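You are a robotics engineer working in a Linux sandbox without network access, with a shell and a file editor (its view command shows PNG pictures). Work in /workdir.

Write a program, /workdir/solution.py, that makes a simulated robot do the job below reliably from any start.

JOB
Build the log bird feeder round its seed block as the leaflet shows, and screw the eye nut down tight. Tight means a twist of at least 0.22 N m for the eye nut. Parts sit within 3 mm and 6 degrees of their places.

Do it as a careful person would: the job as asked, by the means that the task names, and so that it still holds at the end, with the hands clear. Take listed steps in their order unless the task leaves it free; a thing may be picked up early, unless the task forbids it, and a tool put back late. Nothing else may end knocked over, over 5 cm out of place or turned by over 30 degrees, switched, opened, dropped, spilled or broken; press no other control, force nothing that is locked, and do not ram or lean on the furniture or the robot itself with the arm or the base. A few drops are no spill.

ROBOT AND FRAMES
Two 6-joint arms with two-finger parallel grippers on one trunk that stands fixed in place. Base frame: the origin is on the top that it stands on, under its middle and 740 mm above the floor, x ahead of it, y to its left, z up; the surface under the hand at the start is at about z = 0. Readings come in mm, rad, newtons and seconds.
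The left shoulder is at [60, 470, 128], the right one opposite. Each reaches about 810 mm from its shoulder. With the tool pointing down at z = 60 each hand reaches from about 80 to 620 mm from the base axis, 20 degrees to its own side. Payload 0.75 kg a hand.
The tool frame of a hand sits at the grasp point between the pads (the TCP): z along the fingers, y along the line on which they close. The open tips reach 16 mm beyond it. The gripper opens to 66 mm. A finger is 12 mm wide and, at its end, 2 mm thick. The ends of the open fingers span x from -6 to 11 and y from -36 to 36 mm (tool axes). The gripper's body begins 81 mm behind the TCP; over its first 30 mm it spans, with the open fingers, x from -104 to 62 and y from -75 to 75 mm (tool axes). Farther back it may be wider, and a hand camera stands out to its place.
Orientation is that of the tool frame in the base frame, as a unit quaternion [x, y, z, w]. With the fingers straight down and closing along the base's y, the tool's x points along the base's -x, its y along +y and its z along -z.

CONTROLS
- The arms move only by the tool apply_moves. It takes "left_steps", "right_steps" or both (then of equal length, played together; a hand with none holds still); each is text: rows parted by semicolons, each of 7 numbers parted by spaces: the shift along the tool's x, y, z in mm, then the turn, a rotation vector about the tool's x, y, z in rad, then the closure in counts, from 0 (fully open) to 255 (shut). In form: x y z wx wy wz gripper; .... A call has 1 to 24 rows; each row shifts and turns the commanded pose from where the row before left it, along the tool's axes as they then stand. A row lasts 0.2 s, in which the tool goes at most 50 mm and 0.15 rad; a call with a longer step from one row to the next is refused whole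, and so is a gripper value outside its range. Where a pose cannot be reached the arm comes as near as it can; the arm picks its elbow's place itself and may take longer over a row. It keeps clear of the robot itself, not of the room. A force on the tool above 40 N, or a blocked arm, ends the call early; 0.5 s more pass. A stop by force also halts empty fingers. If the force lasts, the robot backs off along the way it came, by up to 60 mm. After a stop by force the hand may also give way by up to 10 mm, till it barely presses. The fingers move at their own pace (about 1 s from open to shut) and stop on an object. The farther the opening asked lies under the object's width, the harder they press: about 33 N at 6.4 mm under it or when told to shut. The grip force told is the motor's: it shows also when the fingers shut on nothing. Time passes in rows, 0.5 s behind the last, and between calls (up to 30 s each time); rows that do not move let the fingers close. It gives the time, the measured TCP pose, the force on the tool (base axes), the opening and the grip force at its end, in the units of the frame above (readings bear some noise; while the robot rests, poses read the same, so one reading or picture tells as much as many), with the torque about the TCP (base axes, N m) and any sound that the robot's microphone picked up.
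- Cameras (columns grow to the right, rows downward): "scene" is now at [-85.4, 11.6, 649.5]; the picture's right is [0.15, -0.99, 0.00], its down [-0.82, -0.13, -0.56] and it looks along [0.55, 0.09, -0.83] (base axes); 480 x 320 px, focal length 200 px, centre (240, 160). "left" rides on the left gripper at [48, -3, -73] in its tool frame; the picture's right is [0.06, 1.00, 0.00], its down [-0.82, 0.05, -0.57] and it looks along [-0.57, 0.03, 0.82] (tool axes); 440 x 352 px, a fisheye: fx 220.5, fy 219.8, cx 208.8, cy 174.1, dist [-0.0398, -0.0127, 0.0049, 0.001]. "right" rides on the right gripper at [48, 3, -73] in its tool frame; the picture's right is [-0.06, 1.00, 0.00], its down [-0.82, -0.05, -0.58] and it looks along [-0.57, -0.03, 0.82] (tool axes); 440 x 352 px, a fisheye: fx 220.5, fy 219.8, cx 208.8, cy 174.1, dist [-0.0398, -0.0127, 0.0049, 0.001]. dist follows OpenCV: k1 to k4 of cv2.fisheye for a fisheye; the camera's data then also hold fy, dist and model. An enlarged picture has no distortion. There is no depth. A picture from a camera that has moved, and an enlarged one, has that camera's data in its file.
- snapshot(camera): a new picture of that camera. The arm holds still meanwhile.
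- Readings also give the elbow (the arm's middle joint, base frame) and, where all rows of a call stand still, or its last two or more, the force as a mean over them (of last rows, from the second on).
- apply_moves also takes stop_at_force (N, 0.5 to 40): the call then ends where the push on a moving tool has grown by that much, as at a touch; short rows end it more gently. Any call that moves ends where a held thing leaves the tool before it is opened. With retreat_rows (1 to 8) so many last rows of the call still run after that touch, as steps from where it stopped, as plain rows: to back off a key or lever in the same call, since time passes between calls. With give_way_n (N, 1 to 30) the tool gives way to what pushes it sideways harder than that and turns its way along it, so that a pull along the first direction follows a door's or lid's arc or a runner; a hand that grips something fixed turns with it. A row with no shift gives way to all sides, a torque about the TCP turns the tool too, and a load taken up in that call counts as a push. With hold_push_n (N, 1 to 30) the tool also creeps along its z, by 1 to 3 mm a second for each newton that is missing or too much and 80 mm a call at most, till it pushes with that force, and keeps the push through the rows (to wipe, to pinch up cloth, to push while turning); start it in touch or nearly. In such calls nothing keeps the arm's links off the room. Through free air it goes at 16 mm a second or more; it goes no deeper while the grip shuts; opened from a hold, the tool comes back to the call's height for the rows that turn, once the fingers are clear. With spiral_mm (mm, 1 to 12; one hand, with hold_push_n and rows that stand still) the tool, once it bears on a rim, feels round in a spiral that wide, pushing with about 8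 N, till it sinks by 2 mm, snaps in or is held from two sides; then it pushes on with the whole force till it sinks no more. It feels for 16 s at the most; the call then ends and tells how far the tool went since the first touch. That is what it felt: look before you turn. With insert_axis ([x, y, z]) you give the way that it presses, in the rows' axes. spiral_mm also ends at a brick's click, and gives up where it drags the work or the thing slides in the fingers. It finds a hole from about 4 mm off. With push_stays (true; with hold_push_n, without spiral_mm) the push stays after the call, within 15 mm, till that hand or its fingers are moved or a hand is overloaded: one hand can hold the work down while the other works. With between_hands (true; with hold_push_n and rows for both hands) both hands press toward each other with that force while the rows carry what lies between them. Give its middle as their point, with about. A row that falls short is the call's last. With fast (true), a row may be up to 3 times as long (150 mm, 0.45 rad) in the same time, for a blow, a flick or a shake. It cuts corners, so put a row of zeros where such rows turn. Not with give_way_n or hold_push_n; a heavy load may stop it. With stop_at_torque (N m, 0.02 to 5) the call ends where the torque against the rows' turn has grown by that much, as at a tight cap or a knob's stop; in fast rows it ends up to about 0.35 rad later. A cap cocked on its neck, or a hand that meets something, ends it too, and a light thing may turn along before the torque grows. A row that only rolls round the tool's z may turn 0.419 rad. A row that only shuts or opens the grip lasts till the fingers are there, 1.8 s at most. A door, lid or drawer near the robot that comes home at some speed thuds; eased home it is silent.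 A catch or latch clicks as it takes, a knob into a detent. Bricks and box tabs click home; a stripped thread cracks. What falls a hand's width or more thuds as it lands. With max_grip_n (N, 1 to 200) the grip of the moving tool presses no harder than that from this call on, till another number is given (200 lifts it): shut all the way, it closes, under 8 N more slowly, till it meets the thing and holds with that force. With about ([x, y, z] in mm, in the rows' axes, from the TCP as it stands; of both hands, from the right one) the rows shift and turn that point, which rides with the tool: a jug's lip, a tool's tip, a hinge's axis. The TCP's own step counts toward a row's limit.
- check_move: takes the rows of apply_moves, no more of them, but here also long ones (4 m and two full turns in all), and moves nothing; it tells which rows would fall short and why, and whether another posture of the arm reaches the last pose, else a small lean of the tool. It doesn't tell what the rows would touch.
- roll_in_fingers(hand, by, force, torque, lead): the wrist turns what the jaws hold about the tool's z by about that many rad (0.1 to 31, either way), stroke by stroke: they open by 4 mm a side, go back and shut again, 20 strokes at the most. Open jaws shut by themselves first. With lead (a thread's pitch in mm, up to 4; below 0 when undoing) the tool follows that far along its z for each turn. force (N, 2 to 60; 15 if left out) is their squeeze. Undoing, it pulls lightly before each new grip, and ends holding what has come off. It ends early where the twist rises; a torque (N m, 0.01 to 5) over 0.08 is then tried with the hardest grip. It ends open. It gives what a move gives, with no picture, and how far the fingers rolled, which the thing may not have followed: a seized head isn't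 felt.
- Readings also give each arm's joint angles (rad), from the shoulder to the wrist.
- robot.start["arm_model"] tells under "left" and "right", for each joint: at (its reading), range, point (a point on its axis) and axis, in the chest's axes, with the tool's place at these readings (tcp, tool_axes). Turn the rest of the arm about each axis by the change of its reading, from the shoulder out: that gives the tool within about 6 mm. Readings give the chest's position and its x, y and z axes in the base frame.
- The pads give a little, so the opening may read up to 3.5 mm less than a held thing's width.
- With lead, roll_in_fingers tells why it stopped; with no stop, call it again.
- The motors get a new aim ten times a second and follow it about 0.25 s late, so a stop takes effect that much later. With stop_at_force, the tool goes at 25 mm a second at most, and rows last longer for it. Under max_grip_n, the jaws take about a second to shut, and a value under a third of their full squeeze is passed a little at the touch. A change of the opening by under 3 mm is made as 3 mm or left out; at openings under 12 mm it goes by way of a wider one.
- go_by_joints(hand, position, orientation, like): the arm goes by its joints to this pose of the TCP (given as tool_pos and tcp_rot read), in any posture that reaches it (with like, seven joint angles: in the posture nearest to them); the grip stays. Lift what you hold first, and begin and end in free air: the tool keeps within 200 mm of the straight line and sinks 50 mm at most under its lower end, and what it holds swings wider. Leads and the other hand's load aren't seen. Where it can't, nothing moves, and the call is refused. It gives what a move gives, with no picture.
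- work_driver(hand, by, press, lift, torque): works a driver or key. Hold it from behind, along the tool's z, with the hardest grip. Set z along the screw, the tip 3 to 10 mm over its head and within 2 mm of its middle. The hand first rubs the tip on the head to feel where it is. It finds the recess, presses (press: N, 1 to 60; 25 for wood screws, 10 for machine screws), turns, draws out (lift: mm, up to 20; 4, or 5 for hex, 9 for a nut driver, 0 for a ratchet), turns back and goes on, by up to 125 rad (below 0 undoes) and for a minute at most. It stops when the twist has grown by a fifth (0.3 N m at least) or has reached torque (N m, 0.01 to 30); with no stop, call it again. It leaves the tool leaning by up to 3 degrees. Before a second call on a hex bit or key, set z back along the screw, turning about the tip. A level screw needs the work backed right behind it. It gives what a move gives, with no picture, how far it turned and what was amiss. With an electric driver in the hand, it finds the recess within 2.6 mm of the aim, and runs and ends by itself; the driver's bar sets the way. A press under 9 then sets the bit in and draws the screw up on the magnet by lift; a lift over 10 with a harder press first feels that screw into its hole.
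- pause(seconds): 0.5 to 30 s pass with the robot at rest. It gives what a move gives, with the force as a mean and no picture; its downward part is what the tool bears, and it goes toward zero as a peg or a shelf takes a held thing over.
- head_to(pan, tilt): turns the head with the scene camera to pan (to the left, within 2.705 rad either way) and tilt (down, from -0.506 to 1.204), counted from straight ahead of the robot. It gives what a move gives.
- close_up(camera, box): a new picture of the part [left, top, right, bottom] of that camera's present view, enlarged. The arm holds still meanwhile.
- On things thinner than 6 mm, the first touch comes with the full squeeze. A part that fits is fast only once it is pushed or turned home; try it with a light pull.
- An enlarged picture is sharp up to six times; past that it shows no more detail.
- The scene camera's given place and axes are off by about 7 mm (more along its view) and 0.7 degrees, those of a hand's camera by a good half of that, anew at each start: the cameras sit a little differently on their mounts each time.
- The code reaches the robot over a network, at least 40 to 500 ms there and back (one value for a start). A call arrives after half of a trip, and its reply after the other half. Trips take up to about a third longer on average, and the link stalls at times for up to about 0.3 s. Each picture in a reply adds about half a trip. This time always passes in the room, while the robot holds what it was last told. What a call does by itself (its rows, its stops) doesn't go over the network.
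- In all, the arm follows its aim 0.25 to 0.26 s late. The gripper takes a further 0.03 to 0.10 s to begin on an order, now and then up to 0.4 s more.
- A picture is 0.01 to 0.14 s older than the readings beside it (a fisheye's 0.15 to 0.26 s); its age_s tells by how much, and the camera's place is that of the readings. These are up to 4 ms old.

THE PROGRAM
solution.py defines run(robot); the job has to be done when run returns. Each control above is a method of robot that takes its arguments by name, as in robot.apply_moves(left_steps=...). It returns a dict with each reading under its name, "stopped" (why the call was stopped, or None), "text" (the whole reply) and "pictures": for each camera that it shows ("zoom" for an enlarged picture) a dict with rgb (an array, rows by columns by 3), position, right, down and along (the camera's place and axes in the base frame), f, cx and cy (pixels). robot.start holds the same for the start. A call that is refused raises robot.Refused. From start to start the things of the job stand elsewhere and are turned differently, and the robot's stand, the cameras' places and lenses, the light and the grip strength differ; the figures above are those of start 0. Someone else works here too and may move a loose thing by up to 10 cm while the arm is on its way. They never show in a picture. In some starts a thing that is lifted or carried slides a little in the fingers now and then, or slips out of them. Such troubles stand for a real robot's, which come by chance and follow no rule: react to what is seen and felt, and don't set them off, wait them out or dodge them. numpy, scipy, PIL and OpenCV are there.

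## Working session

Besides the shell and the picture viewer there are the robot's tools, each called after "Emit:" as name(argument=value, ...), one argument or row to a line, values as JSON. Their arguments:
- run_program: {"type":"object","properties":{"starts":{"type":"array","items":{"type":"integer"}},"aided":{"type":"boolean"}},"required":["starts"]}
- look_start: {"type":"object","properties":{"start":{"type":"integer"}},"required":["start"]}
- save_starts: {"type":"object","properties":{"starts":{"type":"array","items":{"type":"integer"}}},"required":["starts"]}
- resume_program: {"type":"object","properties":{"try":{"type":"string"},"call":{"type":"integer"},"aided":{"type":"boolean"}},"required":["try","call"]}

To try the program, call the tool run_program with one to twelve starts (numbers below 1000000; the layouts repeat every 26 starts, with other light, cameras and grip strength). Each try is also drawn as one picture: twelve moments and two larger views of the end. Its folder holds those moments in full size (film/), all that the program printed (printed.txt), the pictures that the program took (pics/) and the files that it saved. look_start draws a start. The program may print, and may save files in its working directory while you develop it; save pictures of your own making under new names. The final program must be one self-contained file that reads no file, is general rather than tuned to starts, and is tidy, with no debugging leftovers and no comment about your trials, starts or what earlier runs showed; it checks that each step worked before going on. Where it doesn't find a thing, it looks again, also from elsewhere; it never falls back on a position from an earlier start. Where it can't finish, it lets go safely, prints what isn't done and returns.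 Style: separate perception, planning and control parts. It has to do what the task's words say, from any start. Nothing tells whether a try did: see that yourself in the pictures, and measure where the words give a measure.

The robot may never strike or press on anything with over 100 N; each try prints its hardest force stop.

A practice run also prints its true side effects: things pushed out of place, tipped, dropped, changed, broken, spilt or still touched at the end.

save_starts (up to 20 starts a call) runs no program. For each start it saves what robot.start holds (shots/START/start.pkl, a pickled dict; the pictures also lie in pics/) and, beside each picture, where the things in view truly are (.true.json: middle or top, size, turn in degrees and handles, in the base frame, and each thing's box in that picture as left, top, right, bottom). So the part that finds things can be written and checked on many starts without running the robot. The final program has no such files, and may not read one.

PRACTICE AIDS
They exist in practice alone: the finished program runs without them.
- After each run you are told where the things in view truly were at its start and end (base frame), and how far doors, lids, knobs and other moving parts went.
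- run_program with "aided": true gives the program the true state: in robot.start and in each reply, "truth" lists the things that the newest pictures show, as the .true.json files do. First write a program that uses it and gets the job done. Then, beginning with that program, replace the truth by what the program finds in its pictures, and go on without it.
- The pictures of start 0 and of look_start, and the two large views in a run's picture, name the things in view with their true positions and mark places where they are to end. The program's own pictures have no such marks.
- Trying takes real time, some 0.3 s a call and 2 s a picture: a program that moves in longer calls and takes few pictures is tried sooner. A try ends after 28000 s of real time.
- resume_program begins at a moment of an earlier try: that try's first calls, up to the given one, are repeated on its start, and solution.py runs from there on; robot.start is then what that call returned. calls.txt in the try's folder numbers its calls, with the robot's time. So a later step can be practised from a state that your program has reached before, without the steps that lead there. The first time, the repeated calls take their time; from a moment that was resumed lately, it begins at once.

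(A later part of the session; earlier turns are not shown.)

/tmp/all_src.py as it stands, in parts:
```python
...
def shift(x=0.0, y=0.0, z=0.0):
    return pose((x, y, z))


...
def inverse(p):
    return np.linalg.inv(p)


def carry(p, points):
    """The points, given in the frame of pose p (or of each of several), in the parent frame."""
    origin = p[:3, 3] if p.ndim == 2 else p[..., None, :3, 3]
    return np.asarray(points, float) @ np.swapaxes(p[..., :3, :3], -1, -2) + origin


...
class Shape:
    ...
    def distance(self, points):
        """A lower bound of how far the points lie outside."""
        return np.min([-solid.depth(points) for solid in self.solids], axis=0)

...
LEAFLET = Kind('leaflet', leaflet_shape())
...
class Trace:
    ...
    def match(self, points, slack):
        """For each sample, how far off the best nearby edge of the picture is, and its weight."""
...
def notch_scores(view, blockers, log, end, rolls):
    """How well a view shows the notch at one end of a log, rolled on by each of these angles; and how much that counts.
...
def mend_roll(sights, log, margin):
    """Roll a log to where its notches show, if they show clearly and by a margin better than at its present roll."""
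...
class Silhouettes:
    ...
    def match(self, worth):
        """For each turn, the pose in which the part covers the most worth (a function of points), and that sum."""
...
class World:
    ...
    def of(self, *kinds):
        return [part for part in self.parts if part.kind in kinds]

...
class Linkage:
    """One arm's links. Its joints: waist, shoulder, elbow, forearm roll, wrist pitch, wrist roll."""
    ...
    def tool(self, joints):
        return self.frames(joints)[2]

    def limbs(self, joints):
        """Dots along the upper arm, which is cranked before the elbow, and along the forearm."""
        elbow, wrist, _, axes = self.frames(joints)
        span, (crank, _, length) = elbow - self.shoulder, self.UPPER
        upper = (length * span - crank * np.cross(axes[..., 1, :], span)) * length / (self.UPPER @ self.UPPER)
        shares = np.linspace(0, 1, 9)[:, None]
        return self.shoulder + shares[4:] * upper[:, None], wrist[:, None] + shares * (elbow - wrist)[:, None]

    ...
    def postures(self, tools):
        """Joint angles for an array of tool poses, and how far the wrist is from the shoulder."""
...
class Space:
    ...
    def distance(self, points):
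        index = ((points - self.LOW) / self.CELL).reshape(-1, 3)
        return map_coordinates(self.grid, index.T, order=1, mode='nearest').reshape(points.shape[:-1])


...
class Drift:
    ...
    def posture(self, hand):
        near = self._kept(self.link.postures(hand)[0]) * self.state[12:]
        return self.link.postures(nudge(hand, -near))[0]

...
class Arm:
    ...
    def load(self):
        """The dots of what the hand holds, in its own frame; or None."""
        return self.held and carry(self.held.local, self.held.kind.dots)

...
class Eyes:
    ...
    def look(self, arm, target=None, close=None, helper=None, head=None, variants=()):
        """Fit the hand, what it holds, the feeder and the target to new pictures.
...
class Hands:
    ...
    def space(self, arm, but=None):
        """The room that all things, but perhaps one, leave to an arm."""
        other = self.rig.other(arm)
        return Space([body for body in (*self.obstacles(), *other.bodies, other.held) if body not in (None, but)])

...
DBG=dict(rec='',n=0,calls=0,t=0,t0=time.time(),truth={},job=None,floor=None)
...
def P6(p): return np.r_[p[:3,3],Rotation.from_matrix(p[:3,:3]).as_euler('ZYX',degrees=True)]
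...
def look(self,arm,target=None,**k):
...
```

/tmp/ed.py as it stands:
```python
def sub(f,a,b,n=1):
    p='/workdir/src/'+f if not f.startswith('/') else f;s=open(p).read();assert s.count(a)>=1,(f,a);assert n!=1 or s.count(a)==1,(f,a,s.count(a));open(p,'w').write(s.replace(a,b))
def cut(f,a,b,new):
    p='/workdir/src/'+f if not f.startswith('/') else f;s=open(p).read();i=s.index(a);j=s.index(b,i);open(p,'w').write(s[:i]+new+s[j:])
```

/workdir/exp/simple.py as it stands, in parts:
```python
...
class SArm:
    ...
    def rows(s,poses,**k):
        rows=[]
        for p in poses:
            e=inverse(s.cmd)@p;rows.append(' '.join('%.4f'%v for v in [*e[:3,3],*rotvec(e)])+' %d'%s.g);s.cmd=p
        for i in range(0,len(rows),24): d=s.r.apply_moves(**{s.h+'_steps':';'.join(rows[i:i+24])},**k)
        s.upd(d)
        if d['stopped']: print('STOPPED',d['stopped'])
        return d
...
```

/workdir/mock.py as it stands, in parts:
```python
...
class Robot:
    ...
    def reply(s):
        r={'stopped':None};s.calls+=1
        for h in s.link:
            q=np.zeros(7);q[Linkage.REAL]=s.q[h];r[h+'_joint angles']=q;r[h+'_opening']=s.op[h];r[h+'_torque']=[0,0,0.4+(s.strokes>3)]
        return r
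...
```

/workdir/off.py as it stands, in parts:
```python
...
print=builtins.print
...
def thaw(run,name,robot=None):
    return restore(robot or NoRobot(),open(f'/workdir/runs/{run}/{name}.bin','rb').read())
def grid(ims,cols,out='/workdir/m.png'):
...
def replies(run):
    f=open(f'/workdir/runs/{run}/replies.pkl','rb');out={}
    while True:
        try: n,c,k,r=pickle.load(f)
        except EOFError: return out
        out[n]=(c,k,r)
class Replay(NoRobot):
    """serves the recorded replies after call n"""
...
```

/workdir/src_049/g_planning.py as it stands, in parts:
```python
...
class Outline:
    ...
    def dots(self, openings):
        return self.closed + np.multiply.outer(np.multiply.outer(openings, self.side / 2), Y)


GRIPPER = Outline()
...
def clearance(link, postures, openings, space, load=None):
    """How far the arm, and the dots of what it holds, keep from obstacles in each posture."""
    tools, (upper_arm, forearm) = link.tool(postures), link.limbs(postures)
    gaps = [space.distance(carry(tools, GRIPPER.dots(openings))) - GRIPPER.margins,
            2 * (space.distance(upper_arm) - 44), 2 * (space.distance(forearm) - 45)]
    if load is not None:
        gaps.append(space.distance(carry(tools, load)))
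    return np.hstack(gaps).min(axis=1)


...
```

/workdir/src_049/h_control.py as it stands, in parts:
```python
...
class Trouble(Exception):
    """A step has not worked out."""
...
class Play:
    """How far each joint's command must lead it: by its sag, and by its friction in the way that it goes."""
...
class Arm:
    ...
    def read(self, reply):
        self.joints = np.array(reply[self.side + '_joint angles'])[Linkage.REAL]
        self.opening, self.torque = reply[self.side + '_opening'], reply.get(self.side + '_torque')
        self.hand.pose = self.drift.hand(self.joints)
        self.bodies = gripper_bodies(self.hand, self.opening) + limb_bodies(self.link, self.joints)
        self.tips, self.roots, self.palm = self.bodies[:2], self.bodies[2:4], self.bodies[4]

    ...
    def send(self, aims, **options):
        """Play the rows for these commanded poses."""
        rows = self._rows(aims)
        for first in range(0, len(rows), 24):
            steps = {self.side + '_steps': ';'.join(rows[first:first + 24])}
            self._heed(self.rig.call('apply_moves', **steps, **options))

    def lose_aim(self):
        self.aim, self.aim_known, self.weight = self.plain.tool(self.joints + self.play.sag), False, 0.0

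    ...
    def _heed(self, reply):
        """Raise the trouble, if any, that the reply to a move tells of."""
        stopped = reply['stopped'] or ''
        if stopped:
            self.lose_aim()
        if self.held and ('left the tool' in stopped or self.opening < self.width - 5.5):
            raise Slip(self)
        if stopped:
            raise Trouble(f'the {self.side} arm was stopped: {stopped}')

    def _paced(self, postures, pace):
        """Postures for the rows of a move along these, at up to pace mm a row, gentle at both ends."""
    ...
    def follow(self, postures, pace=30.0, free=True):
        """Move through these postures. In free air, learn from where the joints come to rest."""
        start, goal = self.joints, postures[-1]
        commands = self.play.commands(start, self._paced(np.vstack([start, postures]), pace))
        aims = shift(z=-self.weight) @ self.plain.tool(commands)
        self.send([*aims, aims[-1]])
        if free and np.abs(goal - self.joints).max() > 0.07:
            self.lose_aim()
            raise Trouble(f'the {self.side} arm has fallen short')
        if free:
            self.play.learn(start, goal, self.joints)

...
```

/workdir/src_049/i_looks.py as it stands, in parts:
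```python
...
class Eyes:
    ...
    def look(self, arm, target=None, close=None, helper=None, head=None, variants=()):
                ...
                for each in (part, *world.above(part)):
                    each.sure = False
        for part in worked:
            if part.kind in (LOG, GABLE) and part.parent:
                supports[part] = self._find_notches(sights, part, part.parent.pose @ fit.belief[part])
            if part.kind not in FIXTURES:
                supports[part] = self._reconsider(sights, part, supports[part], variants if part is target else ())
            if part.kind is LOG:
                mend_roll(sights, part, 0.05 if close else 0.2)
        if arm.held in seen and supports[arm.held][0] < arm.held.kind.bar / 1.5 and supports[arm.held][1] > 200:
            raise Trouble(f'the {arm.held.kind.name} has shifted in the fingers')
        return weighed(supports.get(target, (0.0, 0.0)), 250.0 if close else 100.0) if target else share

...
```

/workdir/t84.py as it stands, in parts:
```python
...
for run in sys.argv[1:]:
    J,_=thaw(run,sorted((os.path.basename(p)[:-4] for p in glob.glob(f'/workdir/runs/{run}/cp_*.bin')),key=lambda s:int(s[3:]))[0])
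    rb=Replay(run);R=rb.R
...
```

```bash
cd /workdir && cat > t91.py <<'E'
from off import *
import off
def mr(sights,log,margin):
    rolls=np.arange(-90,90,2.0)
    sc,ms=zip(*(notch_scores(v,b,log,e,rolls) for v,_,b in sights for e in (-1,1)))
    s=np.dot(ms,sc)/(sum(ms)+3);print('roll',rolls[s.argmax()],'%.2f now %.2f'%(s.max(),s[45]),np.round(ms,1))
off.mend_roll=mr
for a in sys.argv[1:]:
    run,ns=a.split(':')
    for n in map(int,ns.split(',')):
        J,(arm,target,k)=thaw(run,'look_%03d'%n);J.rig.robot=Replay(run,DBG['calls']);off.QUIET=1;J.eyes.look(arm,target,**k)
E
python3 t91.py 049_start213:74,75,76 047_start163:58,59,60; grep -B7 -A4 "PRINT c917\|PRINT c973" runs/049_start222/log.txt | cut -c1-200; grep -B6 -A8 "PRINT c701" runs/049_start214/log.txt | cut -c1-200
```

```text
roll 22.0 0.42 now 0.34 [57.  0.]
roll 22.0 0.56 now 0.34 [57.  0.]
roll -22.0 0.59 now 0.31 [57.  0.]
roll 0.0 0.60 now 0.60 [ 0.  47.9]
roll -10.0 0.63 now 0.40 [ 0. 57.]
roll 0.0 0.68 now 0.68 [ 0. 57.]
CP 892 stage 0 try 5 t 1506 real 2413
  L148 c897 r share 0.75/2380 0.85/793 hand [ 0.1 -0.   0.5 -0.   0.1  0. ] tgt [-0.7  0.9  0.6  0.  -0.1 -0.6] fl [ 0.6  1.  -0.6] T none 
  L149 c900 r share 0.78/2498 0.81/646 hand [-0.   0.1 -0.8 -0.1  0.  -0. ] tgt [ 0.1  0.5  0.2  0.1 -0.1  0.3] fl [ 0.5  0.7 -0. ] T none 
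  grip right 5.5 26.1
stroke [-0.26, -0.22, -0.1] z 204.6 floor [434.8  66.1 -81.3] [([439.0, 59.0, 103.0], 98.0)]
CP 912 stage 0 try 6 t 1540 real 2498
  L150 c917 l share 0.72/2756 0.49/742 hand [ 0.  -0.2  0.1  0.   0.1  0. ] tgt [-1.7  3.8 -0.7 -0.1 -0.  17.6] fl [-1.1  2.2 -0.2] T none 
PRINT c917 Trouble: there is no room for the left hand
CP 917 stage 0 try 7 t 1550 real 2510
survey c 919
rack[507,-204,0,-180,0,0] | loor[434,68,1,-82,0,0] | flet[299,4,0,-5,0,0] | tray[495,343,0,1,0,0]
check eye nut
--
CP 947 stage 0 try 8 t 1600 real 2615
  L153 c952 r share 0.71/2334 0.75/799 hand [ 0.  -0.   0.7 -0.   0.1  0. ] tgt [-0.1  0.6  0.2  0.  -0.1 -2.3] fl [ 0.8  0.6 -0.5] T none 
  L154 c955 r share 0.78/2574 0.81/794 hand [ 0.1  0.1 -0.2  0.  -0.1 -0.1] tgt [-0.   0.5  0.1  0.   0.1 -1.2] fl [0.5 0.6 0.1] T none 
  grip right 5.5 25.8
stroke [-0.3, 0.0, -0.02] z 204.1 floor [434.9  70.3 -82. ] [([439.0, 63.0, 103.0], 97.0)]
CP 968 stage 0 try 9 t 1634 real 2689
  L155 c973 l share 0.68/2752 0.31/723 hand [-0.1 -0.8  0.7 -0.  -0.   0. ] tgt [-0.9  3.4 -0.9 -0.1  0.  22.8] fl [-1.   3.1 -0.6] T none 
PRINT c973 Trouble: there is no room for the left hand
CP 973 stage 0 try 10 t 1645 real 2699
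survey c 975
rack[507,-204,0,-180,0,0] | loor[435,73,0,-83,1,0] | flet[299,4,0,-5,0,0] | tray[495,343,0,1,0,0]
check eye nut
  L120 c682 r share 0.76/2217 0.76/716 hand [ 0.3 -0.  -0.4 -0.1  0.1  0. ] tgt [-1.3  0.5  0.2  0.1 -0.1 -5.9] fl [-0.6  0.8 -0.2] T none 
  L121 c685 r share 0.78/2348 0.79/805 hand [-0.4  0.4  0.1 -0.   0.   0.1] tgt [ 1.1 -0.5 -0.   0.1  0.   0. ] fl [ 1.1 -0.2 -0. ] T none 
  grip right 6.2 28.2
stroke [-0.33, -0.1, -0.13] z 203.0 floor [452.   78.4 -98.9] [([450.0, 82.0, 103.0], 82.0)]
CP 696 stage 0 try 5 t 1186 real 1754
  L122 c701 l share 0.30/2870 0.11/738 hand [0. 0. 0. 0. 0. 0.] tgt [0. 0. 0. 0. 0. 0.] fl [0. 0. 0.] T none 
PRINT c701 Trouble: the left camera does not show things where they should be
CP 701 stage 0 try 6 t 1197 real 1769
survey c 702
rack[510,-216,0,180,0,0] | loor[455,63,1,-98,0,0] | flet[311,129,0,2,0,0] | tray[497,353,0,1,0,0]
check eye nut
  L123 c713 r share 0.88/4061 0.82/760 hand [ 1.   0.4  1.  -0.1 -0.  -0.1] tgt [ 0.6  1.2  0.3 -0.   0.  12. ] fl [ 0.9  0.9 -0.1] T none  BEST [-0.1 -0.   0.2  0.   0.   0. ] 0.82
    judged eye nut True 0.82 0.00 [0. 0. 0. 0. 0. 0.] SEAT T none
  L124 c717 r share 0.87/2577 0.89/740 hand [ 0.1  0.5  2.1 -0.1 -0.1  0.2] tgt [-0.  -0.4  0.1  0.   0.  -0.2] fl [-0.  -0.4  0. ] T none 
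  grip right 5.9 28.3
```

```bash
cd /workdir && python3 - <<'E'
import glob,pickle,re,collections
C=collections.Counter();ex={}
for p in sorted(glob.glob('runs/0*/replies.pkl')):
    f=open(p,'rb')
    while 1:
        try:n,c,k,r=pickle.load(f)
        except Exception:break
        for l in r.get('text','').split('\n'):
            if re.match(r'(left|right)_|t:|chest|head p|truth|stopped|heard',l) or 'joints allow' in l: continue
            key=re.sub(r'[-\d.]+','#',l)[:50];C[key]+=1;ex[key]=(p[5:18],n,l[:330])
for k,v in C.most_common(14): print(v,ex[k])
E
```

```text
12443 ('049_start225/', 1108, 'taken')
8793 ('049_start225/', 1109, '2.00 times; it has an f, cx and cy of its own')
2412 ('048_start196/', 429, 'stops so far: 1, the hardest at 46 N')
274 ('044_start87/r', 1110, 'hardest press of base, trunk or arm so far: 40 N')
24 ('045_start114/', 111, 'stops so far: 1')
11 ('048_start180/', 319, 'the right upper arm leant on something, up to 12 N')
10 ('045_start119/', 141, 'the left upper arm leant on something, up to 5 N')
8 ('048_start188/', 1058, 'right hand out of reach, approached as far as the arm can: row 3 (row 3: joint 5 at its end (1 is at the shoulder); short by 12.0 mm and 0.0 rad)')
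5 ('049_start213/', 388, 'left hand out of reach, approached as far as the arm can: row 3 (row 3: joint 6 at its end (1 is at the shoulder); short by 4.0 mm and 0.017 rad)')
3 ('045_start114/', 328, 'the right forearm leant on something, up to 5 N')
1 ('042_start86/r', 700, 'the left wrist leant on something, up to 5 N')
```

```bash
cd /workdir && python3 - <<'E'
import glob,pickle,re,collections,numpy as np
for p in sorted(glob.glob('runs/04[4-9]*/replies.pkl')):
    f=open(p,'rb')
    while 1:
        try:n,c,k,r=pickle.load(f)
        except Exception:break
        for l in r.get('text','').split('\n'):
            if 'leant' in l:
                s='left' if ' left ' in l else 'right'
                print(p[5:17],n,c[:5],[a for a in k][:1],l[4:],r[s+'_tool_pos'],r[s+'_elbow'])
E
grep -h -o "flet\[[^]]*\]" runs/048_start180/log.txt runs/045_start119/log.txt | uniq; sed -n '/def leaflet_shape/,/^def /p;/def limb_shape/,/^def /p' src/b_shapes.py
```

```text
044_start87/ 767 apply ['right_steps'] right upper arm leant on something, up to 28 N [428.3, -50.7, 236.2] [173.0, -234.0, 287.0]
044_start87/ 768 apply ['right_steps'] right upper arm leant on something, up to 22 N [429.3, -51.2, 240.3] [172.1, -234.9, 288.0]
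044_start87/ 769 apply ['right_steps'] right upper arm leant on something, up to 34 N [427.7, -56.6, 267.1] [172.1, -234.9, 288.0]
044_start87/ 770 go_by ['hand'] right upper arm leant on something, up to 18 N [427.1, -56.5, 268.4] [172.0, -236.3, 289.0]
044_start87/ 771 apply ['right_steps'] right upper arm leant on something, up to 13 N [286.6, -482.3, 292.9] [-13.0, -467.0, 425.0]
045_start114 70 apply ['left_steps'] left upper arm leant on something, up to 16 N [385.4, -88.2, 60.0] [217.9, 259.0, 283.0]
045_start114 71 apply ['left_steps'] left upper arm leant on something, up to 14 N [383.6, -84.0, 49.0] [217.9, 259.0, 283.0]
045_start114 72 apply ['left_steps'] left upper arm leant on something, up to 14 N [382.4, -83.6, 49.5] [217.9, 259.0, 283.0]
045_start114 73 apply ['left_steps'] left upper arm leant on something, up to 13 N [381.8, -85.4, 53.1] [218.0, 257.9, 282.9]
045_start114 74 apply ['left_steps'] left upper arm leant on something, up to 13 N [383.7, -86.0, 54.2] [216.9, 258.0, 283.1]
045_start114 75 apply ['left_steps'] left upper arm leant on something, up to 12 N [381.6, -84.5, 50.5] [216.9, 258.0, 283.1]
045_start114 76 apply ['left_steps'] left upper arm leant on something, up to 13 N [380.4, -85.9, 52.8] [216.9, 258.0, 283.1]
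045_start114 77 apply ['left_steps'] left upper arm leant on something, up to 31 N [382.4, -88.7, 41.9] [219.0, 253.9, 275.0]
045_start114 323 apply ['right_steps'] right forearm leant on something, up to 7 N [434.8, 15.2, 49.6] [155.9, -214.7, 266.9]
045_start114 326 apply ['right_steps'] right forearm leant on something, up to 5 N [407.9, 8.0, 64.4] [141.0, -220.0, 283.9]
045_start114 328 apply ['right_steps'] right forearm leant on something, up to 5 N [420.7, -33.8, 79.5] [233.1, -331.6, 339.1]
045_start119 138 apply ['left_steps'] left upper arm leant on something, up to 5 N [355.2, -121.8, 27.9] [202.9, 233.1, 258.9]
045_start119 141 apply ['left_steps'] left upper arm leant on something, up to 5 N [353.6, -130.4, 16.1] [203.1, 226.1, 244.9]
048_start180 309 apply ['right_steps'] right upper arm leant on something, up to 4 N [382.8, 71.3, 96.3] [165.9, -237.0, 296.2]
048_start180 311 apply ['right_steps'] right upper arm leant on something, up to 4 N [384.5, 70.4, 94.0] [164.9, -238.2, 296.9]
048_start180 316 apply ['right_steps'] right upper arm leant on something, up to 12 N [384.6, 69.8, 91.7] [165.9, -236.1, 294.0]
048_start180 317 apply ['right_steps'] right upper arm leant on something, up to 13 N [384.8, 70.9, 91.2] [165.9, -236.1, 294.0]
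048_start180 318 apply ['right_steps'] right upper arm leant on something, up to 13 N [384.9, 70.9, 90.2] [167.0, -236.0, 294.0]
048_start180 319 apply ['right_steps'] right upper arm leant on something, up to 12 N [365.2, 64.5, 121.4] [154.0, -246.0, 314.2]
flet[265,-57,0,1,0,0]
flet[286,43,0,1,0,0]
def leaflet_shape():
    """The sheet leans back from its foot line, which runs along y through the origin."""
    section = [(0, 0), (-LEAF_THICK, 0), (-LEAF_BACK, LEAF_TOP), (-LEAF_BACK - LEAF_THICK, LEAF_TOP - 1)]
    rib = [(-LEAF_THICK, 0), (10 - LEAF_BASE, 0), np.multiply(section[-1], 0.85)]
    pieces = [extrude(section, 1, -LEAF_HALF, LEAF_HALF),
              block((-LEAF_BASE, -LEAF_HALF, 0), (-LEAF_THICK, LEAF_HALF, 2))]
    pieces += [extrude(rib, 1, side * LEAF_RIB - 2, side * LEAF_RIB + 2) for side in (-1, 1)]
    return Shape([Solid(piece, PAPER) for piece in pieces], step=6.0)


def finger_sections(side):
def limb_shape():
    """The upper arm or the forearm, along z from the joint that carries it."""
    return Shape([Solid(extrude(circle(42, 8), 2, -20, 320), BLACK)], step=12.0)
```

```bash
cd /workdir && grep -n "^LEAF" src/b_shapes.py; cat > t92.py <<'E'
from off import *
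def cps(run): return sorted(int(os.path.basename(p)[3:-4]) for p in glob.glob(f'/workdir/runs/{run}/cp_*.bin'))
for run in sorted(os.path.basename(p) for p in glob.glob('/workdir/runs/'+sys.argv[1])):
    R=replies(run);C=cps(run);rows=[];last=None
    tl=[t for c,k,r in R.values() for t in r.get('truth',()) if 'leaflet' in t['name']]
    for n,(c,k,r) in R.items():
        if c!='apply_moves' or n<C[0]: continue
        cp=max(x for x in C if x<=n)
        if cp!=last: J,_=thaw(run,'cp_%d'%cp);last=cp;lf=J.world.of(LEAFLET)
        if not lf: continue
        a=J.rig.arms['right_steps' in k];q=np.array(r[a.side+'_joint angles'])[Linkage.REAL]
        up,fo=a.link.limbs(q[None]);d=[lf[0].shape.distance(carry(inverse(lf[0].pose),x[0])) for x in (up,fo)]
        rows.append((min(d[0].min(),d[1].min()),n,a.side[0],round(d[0].min()),int(d[0].argmin()),round(d[1].min()),'LEANT'*('leant' in r['text'])))
    rows.sort()
    print(run,P6(lf[0].pose)[[0,1,3]],tl and (tl[0]['centre'],tl[0]['yaw']),[r[1:] for r in rows[:2]],[r[1:] for r in rows if r[-1]][-2:],flush=True)
E
python3 t92.py '04[89]_*' | cut -c1-220;python3 t92.py '045_start11[49]'| cut -c1-220;python3 t92.py '044_start87'| cut -c1-220
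```

```text
22:LEAF_HALF, LEAF_BACK, LEAF_TOP, LEAF_THICK, LEAF_BASE, LEAF_RIB = 210.0, 137.0, 263.0, 4.0, 193.0, 125.0
048_start180 [264.6 -57.3   1.2] [] [(317, 'r', 42, 3, 47, 'LEANT'), (318, 'r', 42, 3, 47, 'LEANT')] [(311, 'r', 45, 3, 47, 'LEANT'), (319, 'r', 59, 3, 46, 'LEANT')]
048_start181 [278.1  59.8  -0.6] [] [(472, 'r', 118, 4, 47, ''), (471, 'r', 118, 4, 47, '')] []
048_start184 [295.4  41.9  11. ] [] [(99, 'r', 132, 4, 47, ''), (105, 'r', 129, 4, 47, '')] []
048_start186 [291.1  69.   -3.3] [] [(116, 'r', 159, 4, 39, ''), (114, 'r', 157, 4, 42, '')] []
048_start188 [319.  134.4   2.4] [] [(160, 'r', 208, 4, 49, ''), (161, 'r', 208, 4, 49, '')] []
048_start190 [323.7  62.6   2. ] [] [(339, 'r', 149, 4, 47, ''), (493, 'l', 111, 3, 48, '')] []
048_start192 [279.7  44.9  -6.5] [] [(185, 'l', 107, 2, 51, ''), (188, 'l', 108, 2, 52, '')] []
048_start196 [304.8  -3.1  -5.3] [] [(164, 'r', 142, 4, 36, ''), (163, 'r', 126, 4, 46, '')] []
049_start209 [300.5  29.6  -7.7] [] [(368, 'l', 82, 2, 39, ''), (369, 'l', 82, 2, 39, '')] []
049_start211 [290.6 -17.6   9.2] [] [(874, 'r', 82, 3, 41, ''), (873, 'r', 82, 3, 41, '')] []
049_start213 [280.3  -4.2   5.2] [] [(368, 'r', 100, 4, 48, ''), (366, 'r', 100, 4, 50, '')] []
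049_start214 [311.4 129.3   2.3] [] [(740, 'l', 44, 1, 52, ''), (739, 'l', 44, 1, 52, '')] []
049_start216 [329.3  54.    1.8] ([235.0, 61.0, 133.0], 92.0) [(985, 'l', 70, 3, 44, ''), (984, 'l', 70, 3, 44, '')] []
049_start218 [275.7  51.7  -6.4] [] [(1099, 'l', 74, 2, 49, ''), (1056, 'l', 74, 2, 52, '')] []
049_start222 [298.5   4.   -4.6] [] [(1031, 'l', 88, 3, 45, ''), (1316, 'r', 88, 4, 47, '')] []
049_start225 [259.9  -6.2  -5.1] [] [(545, 'l', 154, 3, 45, ''), (554, 'l', 136, 3, 46, '')] []
045_start114 [289.6  49.6  -6. ] [] [(326, 'r', 120, 4, 4, 'LEANT'), (324, 'r', 110, 4, 20, '')] [(76, 'l', 38, 3, 49, 'LEANT'), (328, 'r', 216, 4, 167, 'LEANT')]
045_start119 [286.2  42.6   0.5] [] [(142, 'l', 35, 3, 50, ''), (141, 'l', 35, 3, 51, 'LEANT')] [(141, 'l', 35, 3, 51, 'LEANT'), (138, 'l', 39, 3, 57, 'LEANT')]
044_start87 [291.   -5.3   4. ] [] [(767, 'r', 68, 4, 26, 'LEANT'), (769, 'r', 69, 4, 26, 'LEANT')] [(768, 'r', 69, 4, 26, 'LEANT'), (771, 'r', 224, 4, 231, 'LEANT')]
```

```bash
cd /workdir && python3 - <<'E'
exec(open('/tmp/ed.py').read())
sub('g_planning.py',"2 * (space.distance(upper_arm) - 44), 2 * (space.distance(forearm) - 45)]","1.5 * (space.distance(upper_arm) - 52), 2 * (space.distance(forearm) - 45)]")
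sub('h_control.py','''        stopped = reply['stopped'] or ''
        if stopped:
''','''        stopped = reply['stopped'] or 'out of reach' * ('out of reach' in reply['text'])
        if stopped:
''')
sub('h_control.py','''        start, goal = self.joints, postures[-1]
        commands = self.play.commands(start, self._paced(np.vstack([start, postures]), pace))
        aims = shift(z=-self.weight) @ self.plain.tool(commands)
        self.send([*aims, aims[-1]])
        if free and np.abs(goal - self.joints).max() > 0.07:
            self.lose_aim()
''','''        start, goal, low, high = self.joints, postures[-1], self.link.low + 0.01, self.link.high - 0.01
        if free and np.any((goal < low + 0.01) | (goal > high - 0.01)):
            raise Trouble(f'a joint of the {self.side} arm is at the end of its range')
        commands = self.play.commands(start, self._paced(np.vstack([start, postures]), pace))
        aims = shift(z=-self.weight) @ self.plain.tool(np.clip(commands, low, high))
        self.send([*aims, aims[-1]])
        if free and np.abs(goal - self.joints).max() > 0.07:
            self.play = Play()
            self.lose_aim()
''')
sub('i_looks.py',"mend_roll(sights, part, 0.05 if close else 0.2)","mend_roll(sights, part, 0.05 if close else 0.35 if part is arm.held else 0.2)")
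sub('/workdir/mock.py',"r={'stopped':None}","r={'stopped':None,'text':''}")
E
bash mockall.sh
```

```text
0 NOVIEW*14 [no seed block is to be @16] NOVIEW*13 [no seed block is to be @16] NOVIEW*13 [no seed block is to be @16] NOVIEW*13 [no seed block is to be | cpu 20
1 NOVIEW*14 [no seed block is to be @16] NOVIEW*13 [no seed block is to be @16] NOVIEW*13 [no seed block is to be @16] NOVIEW*13 [no seed block is to be | cpu 19
2 NOVIEW*14 [no seed block is to be @16] NOVIEW*13 [no seed block is to be @16] NOVIEW*13 [no seed block is to be @16] NOVIEW*13 [no seed block is to be | cpu 19
3 NOVIEW*14 [no seed block is to be @16] NOVIEW*13 [no seed block is to be @16] NOVIEW*13 [no seed block is to be @16] NOVIEW*13 [no seed block is to be | cpu 19
4 NOVIEW*14 [no seed block is to be @16] NOVIEW*13 [no seed block is to be @16] NOVIEW*13 [no seed block is to be @16] NOVIEW*13 [no seed block is to be | cpu 20
5 NOVIEW*14 [no seed block is to be @16] NOVIEW*13 [no seed block is to be @16] NOVIEW*13 [no seed block is to be @16] NOVIEW*13 [no seed block is to be | cpu 19
6 NOVIEW*14 [no seed block is to be @16] NOVIEW*13 [no seed block is to be @16] NOVIEW*13 [no seed block is to be @16] NOVIEW*13 [no seed block is to be | cpu 19
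7 NOVIEW*14 [no seed block is to be @16] NOVIEW*13 [no seed block is to be @16] NOVIEW*13 [no seed block is to be @16] NOVIEW*13 [no seed block is to be | cpu 19
8 NOVIEW*14 [no seed block is to be @16] NOVIEW*13 [no seed block is to be @16] NOVIEW*13 [no seed block is to be @16] NOVIEW*13 [no seed block is to be | cpu 19
9 NOVIEW*14 [no seed block is to be @16] NOVIEW*13 [no seed block is to be @16] NOVIEW*13 [no seed block is to be @16] NOVIEW*13 [no seed block is to be | cpu 18
10 NOVIEW*14 [no seed block is to be @16] NOVIEW*13 [no seed block is to be @16] NOVIEW*13 [no seed block is to be @16] NOVIEW*13 [no seed block is to be | cpu 19
11 NOVIEW*14 [no seed block is to be @16] NOVIEW*13 [no seed block is to be @16] NOVIEW*13 [no seed block is to be @16] NOVIEW*13 [no seed block is to be | cpu 19
12 NOVIEW*14 [no seed block is to be @16] NOVIEW*13 [no seed block is to be @16] NOVIEW*13 [no seed block is to be @16] NOVIEW*13 [no seed block is to be | cpu 19
13 NOVIEW*14 [no seed block is to be @16] NOVIEW*13 [no seed block is to be @16] NOVIEW*13 [no seed block is to be @16] NOVIEW*13 [no seed block is to be | cpu 19
14 NOVIEW*14 [no seed block is to be @16] NOVIEW*13 [no seed block is to be @16] NOVIEW*13 [no seed block is to be @16] NOVIEW*13 [no seed block is to be | cpu 19
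15 NOVIEW*14 [no seed block is to be @16] NOVIEW*13 [no seed block is to be @16] NOVIEW*13 [no seed block is to be @16] NOVIEW*13 [no seed block is to be | cpu 19
16 NOVIEW*14 [no seed block is to be @16] NOVIEW*13 [no seed block is to be @16] NOVIEW*13 [no seed block is to be @16] NOVIEW*13 [no seed block is to be | cpu 19
17 NOVIEW*14 [no seed block is to be @16] NOVIEW*13 [no seed block is to be @16] NOVIEW*13 [no seed block is to be @16] NOVIEW*13 [no seed block is to be | cpu 20
18 NOVIEW*14 [no seed block is to be @16] NOVIEW*13 [no seed block is to be @16] NOVIEW*13 [no seed block is to be @16] NOVIEW*13 [no seed block is to be | cpu 19
19 NOVIEW*14 [no seed block is to be @16] NOVIEW*13 [no seed block is to be @16] NOVIEW*13 [no seed block is to be @16] NOVIEW*13 [no seed block is to be | cpu 20
20 NOVIEW*14 [no seed block is to be @16] NOVIEW*13 [no seed block is to be @16] NOVIEW*13 [no seed block is to be @16] NOVIEW*13 [no seed block is to be | cpu 19
21 NOVIEW*14 [no seed block is to be @16] NOVIEW*13 [no seed block is to be @16] NOVIEW*13 [no seed block is to be @16] NOVIEW*13 [no seed block is to be | cpu 19
22 NOVIEW*14 [no seed block is to be @16] NOVIEW*13 [no seed block is to be @16] NOVIEW*13 [no seed block is to be @16] NOVIEW*13 [no seed block is to be | cpu 18
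23 NOVIEW*14 [no seed block is to be @16] NOVIEW*13 [no seed block is to be @16] NOVIEW*13 [no seed block is to be @16] NOVIEW*13 [no seed block is to be | cpu 17
24 NOVIEW*14 [no seed block is to be @16] NOVIEW*13 [no seed block is to be @16] NOVIEW*13 [no seed block is to be @16] NOVIEW*13 [no seed block is to be | cpu 17
25 NOVIEW*14 [no seed block is to be @16] NOVIEW*13 [no seed block is to be @16] NOVIEW*13 [no seed block is to be @16] NOVIEW*13 [no seed block is to be | cpu 16
```

```bash
cd /workdir && python3 - <<'E'
exec(open('/tmp/ed.py').read())
cut('g_planning.py','    """How far the arm, and the dots of what it holds, keep','    if load is not None','''    """How far the arm, and the dots of what it holds, keep from obstacles in each posture.

    The limbs' gaps are stretched, so that the farthest that the space tells of is ample.
    """
    tools, (upper_arm, forearm) = link.tool(postures), link.limbs(postures)
    gaps = [space.distance(carry(tools, GRIPPER.dots(openings))) - GRIPPER.margins,
            np.interp(space.distance(upper_arm), (0, 57, space.FAR), (-48, 9, 48)), 2 * (space.distance(forearm) - 45)]
''')
E
bash mockall.sh
```

```text
0 Hlog*2 Hgab OK | cpu 30
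1 Hlog Heye OK | cpu 27
2 Hlog*2 Heye OK | cpu 31
3 Hlog*2 OK | cpu 28
4 Hlog*2 OK | cpu 26
5 Hlog*2 Hgab OK | cpu 31
6 Hlog*2 OK | cpu 25
7 Hroo OK | cpu 24
8 Hlog*3 Heye OK | cpu 31
9 Hroo Heye OK | cpu 28
10 Hlog*2 OK | cpu 30
11 Hlog*3 OK | cpu 33
12 Hlog OK | cpu 27
13 Hlog*2 OK | cpu 29
14 Hlog*2 OK | cpu 28
15 Hroo Heye OK | cpu 26
16 Hlog*2 OK | cpu 31
17 Hlog*2 OK | cpu 29
18 Hlog*2 OK | cpu 26
19 Hroo OK | cpu 24
20 Hlog OK | cpu 27
21 Hlog*2 Hgab OK | cpu 31
22 Hlog*2 OK | cpu 28
23 Hlog*3 OK | cpu 30
24 Hlog*2 Heye OK | cpu 31
25 Hlog*2 OK | cpu 28
```

```bash
cd /workdir && cp -r src src_050 && python3 build.py && awk 'length>120' src/*.py | head; wc -l solution.py; ls runs | tail -12; cat build.py
```

```text
3159 solution.py
048_start188
048_start190
048_start192
048_start196
049_start209
049_start211
049_start213
049_start214
049_start216
049_start218
049_start222
049_start225
"""build.py [test files | checkpoint.bin]: concatenate src (and test files that override run) into solution.py"""
import glob,sys,base64
src=''.join(open(f).read() for f in sorted(glob.glob('/workdir/src/*.py')))
for f in sys.argv[1:]: src+='\n\n'+(open(f).read() if f.endswith('.py') else 'CHECKPOINT=%r\n'%base64.b64encode(open(f,'rb').read()))
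open('/workdir/solution.py','w').write(src.rstrip()+'\n')
compile(src,'solution.py','exec')
```

```bash
cd /workdir; cat final.py | head -60
```

```text
"""final.py RUN...: last true pose of each seat's part relative to the floor (from aided replies)"""
import sys,pickle,numpy as np,re
from dev import *
NAME={'notched log':LOG,'gable':GABLE,'seed block':SEED_BLOCK,'feeder roof':ROOF,'copper collar':COLLAR,'eye nut':NUT}
def errors(truth):
    f=[t for t in truth if t['name']=='feeder floor']
    if not f: return {}
    F=shift(*f[0]['centre'][:2])@turn(Z,f[0]['yaw']%180);out={}
    for t in truth:
        k=NAME.get(t['name'])
        if not k: continue
        p=carry(inverse(F),np.array(t['centre'],float))
        for i,(kind,seats) in enumerate(STEPS):
            for j,s in enumerate(seats):
                e=p-carry(s,kind.centre)
                if kind is NUT: e[2]=p[2]-219
                if kind is k and np.linalg.norm(e)<9: out[i,j]=(s[:3,:3].T@e,t.get('tilt'))
    return out
if __name__=='__main__':
  for run in sys.argv[1:]:
    f=open(f'/workdir/runs/{run}/replies.pkl','rb');H={}
    while True:
        try: n,c,k,r=pickle.load(f)
        except EOFError: break
        if 'truth' in r:
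            for key,v in errors(r['truth']).items(): H.setdefault(key,[]).append(v)
    out=[]
    for key in sorted(H):
        e=np.mean([v[0] for v in H[key][-25:]],axis=0);out.append('%.1f'%np.linalg.norm(e)+('(%.0f,%.0f,%.0f)'%tuple(e) if np.linalg.norm(e)>2.2 else ''))
    print(run[1:3],run[9:],*out)
```

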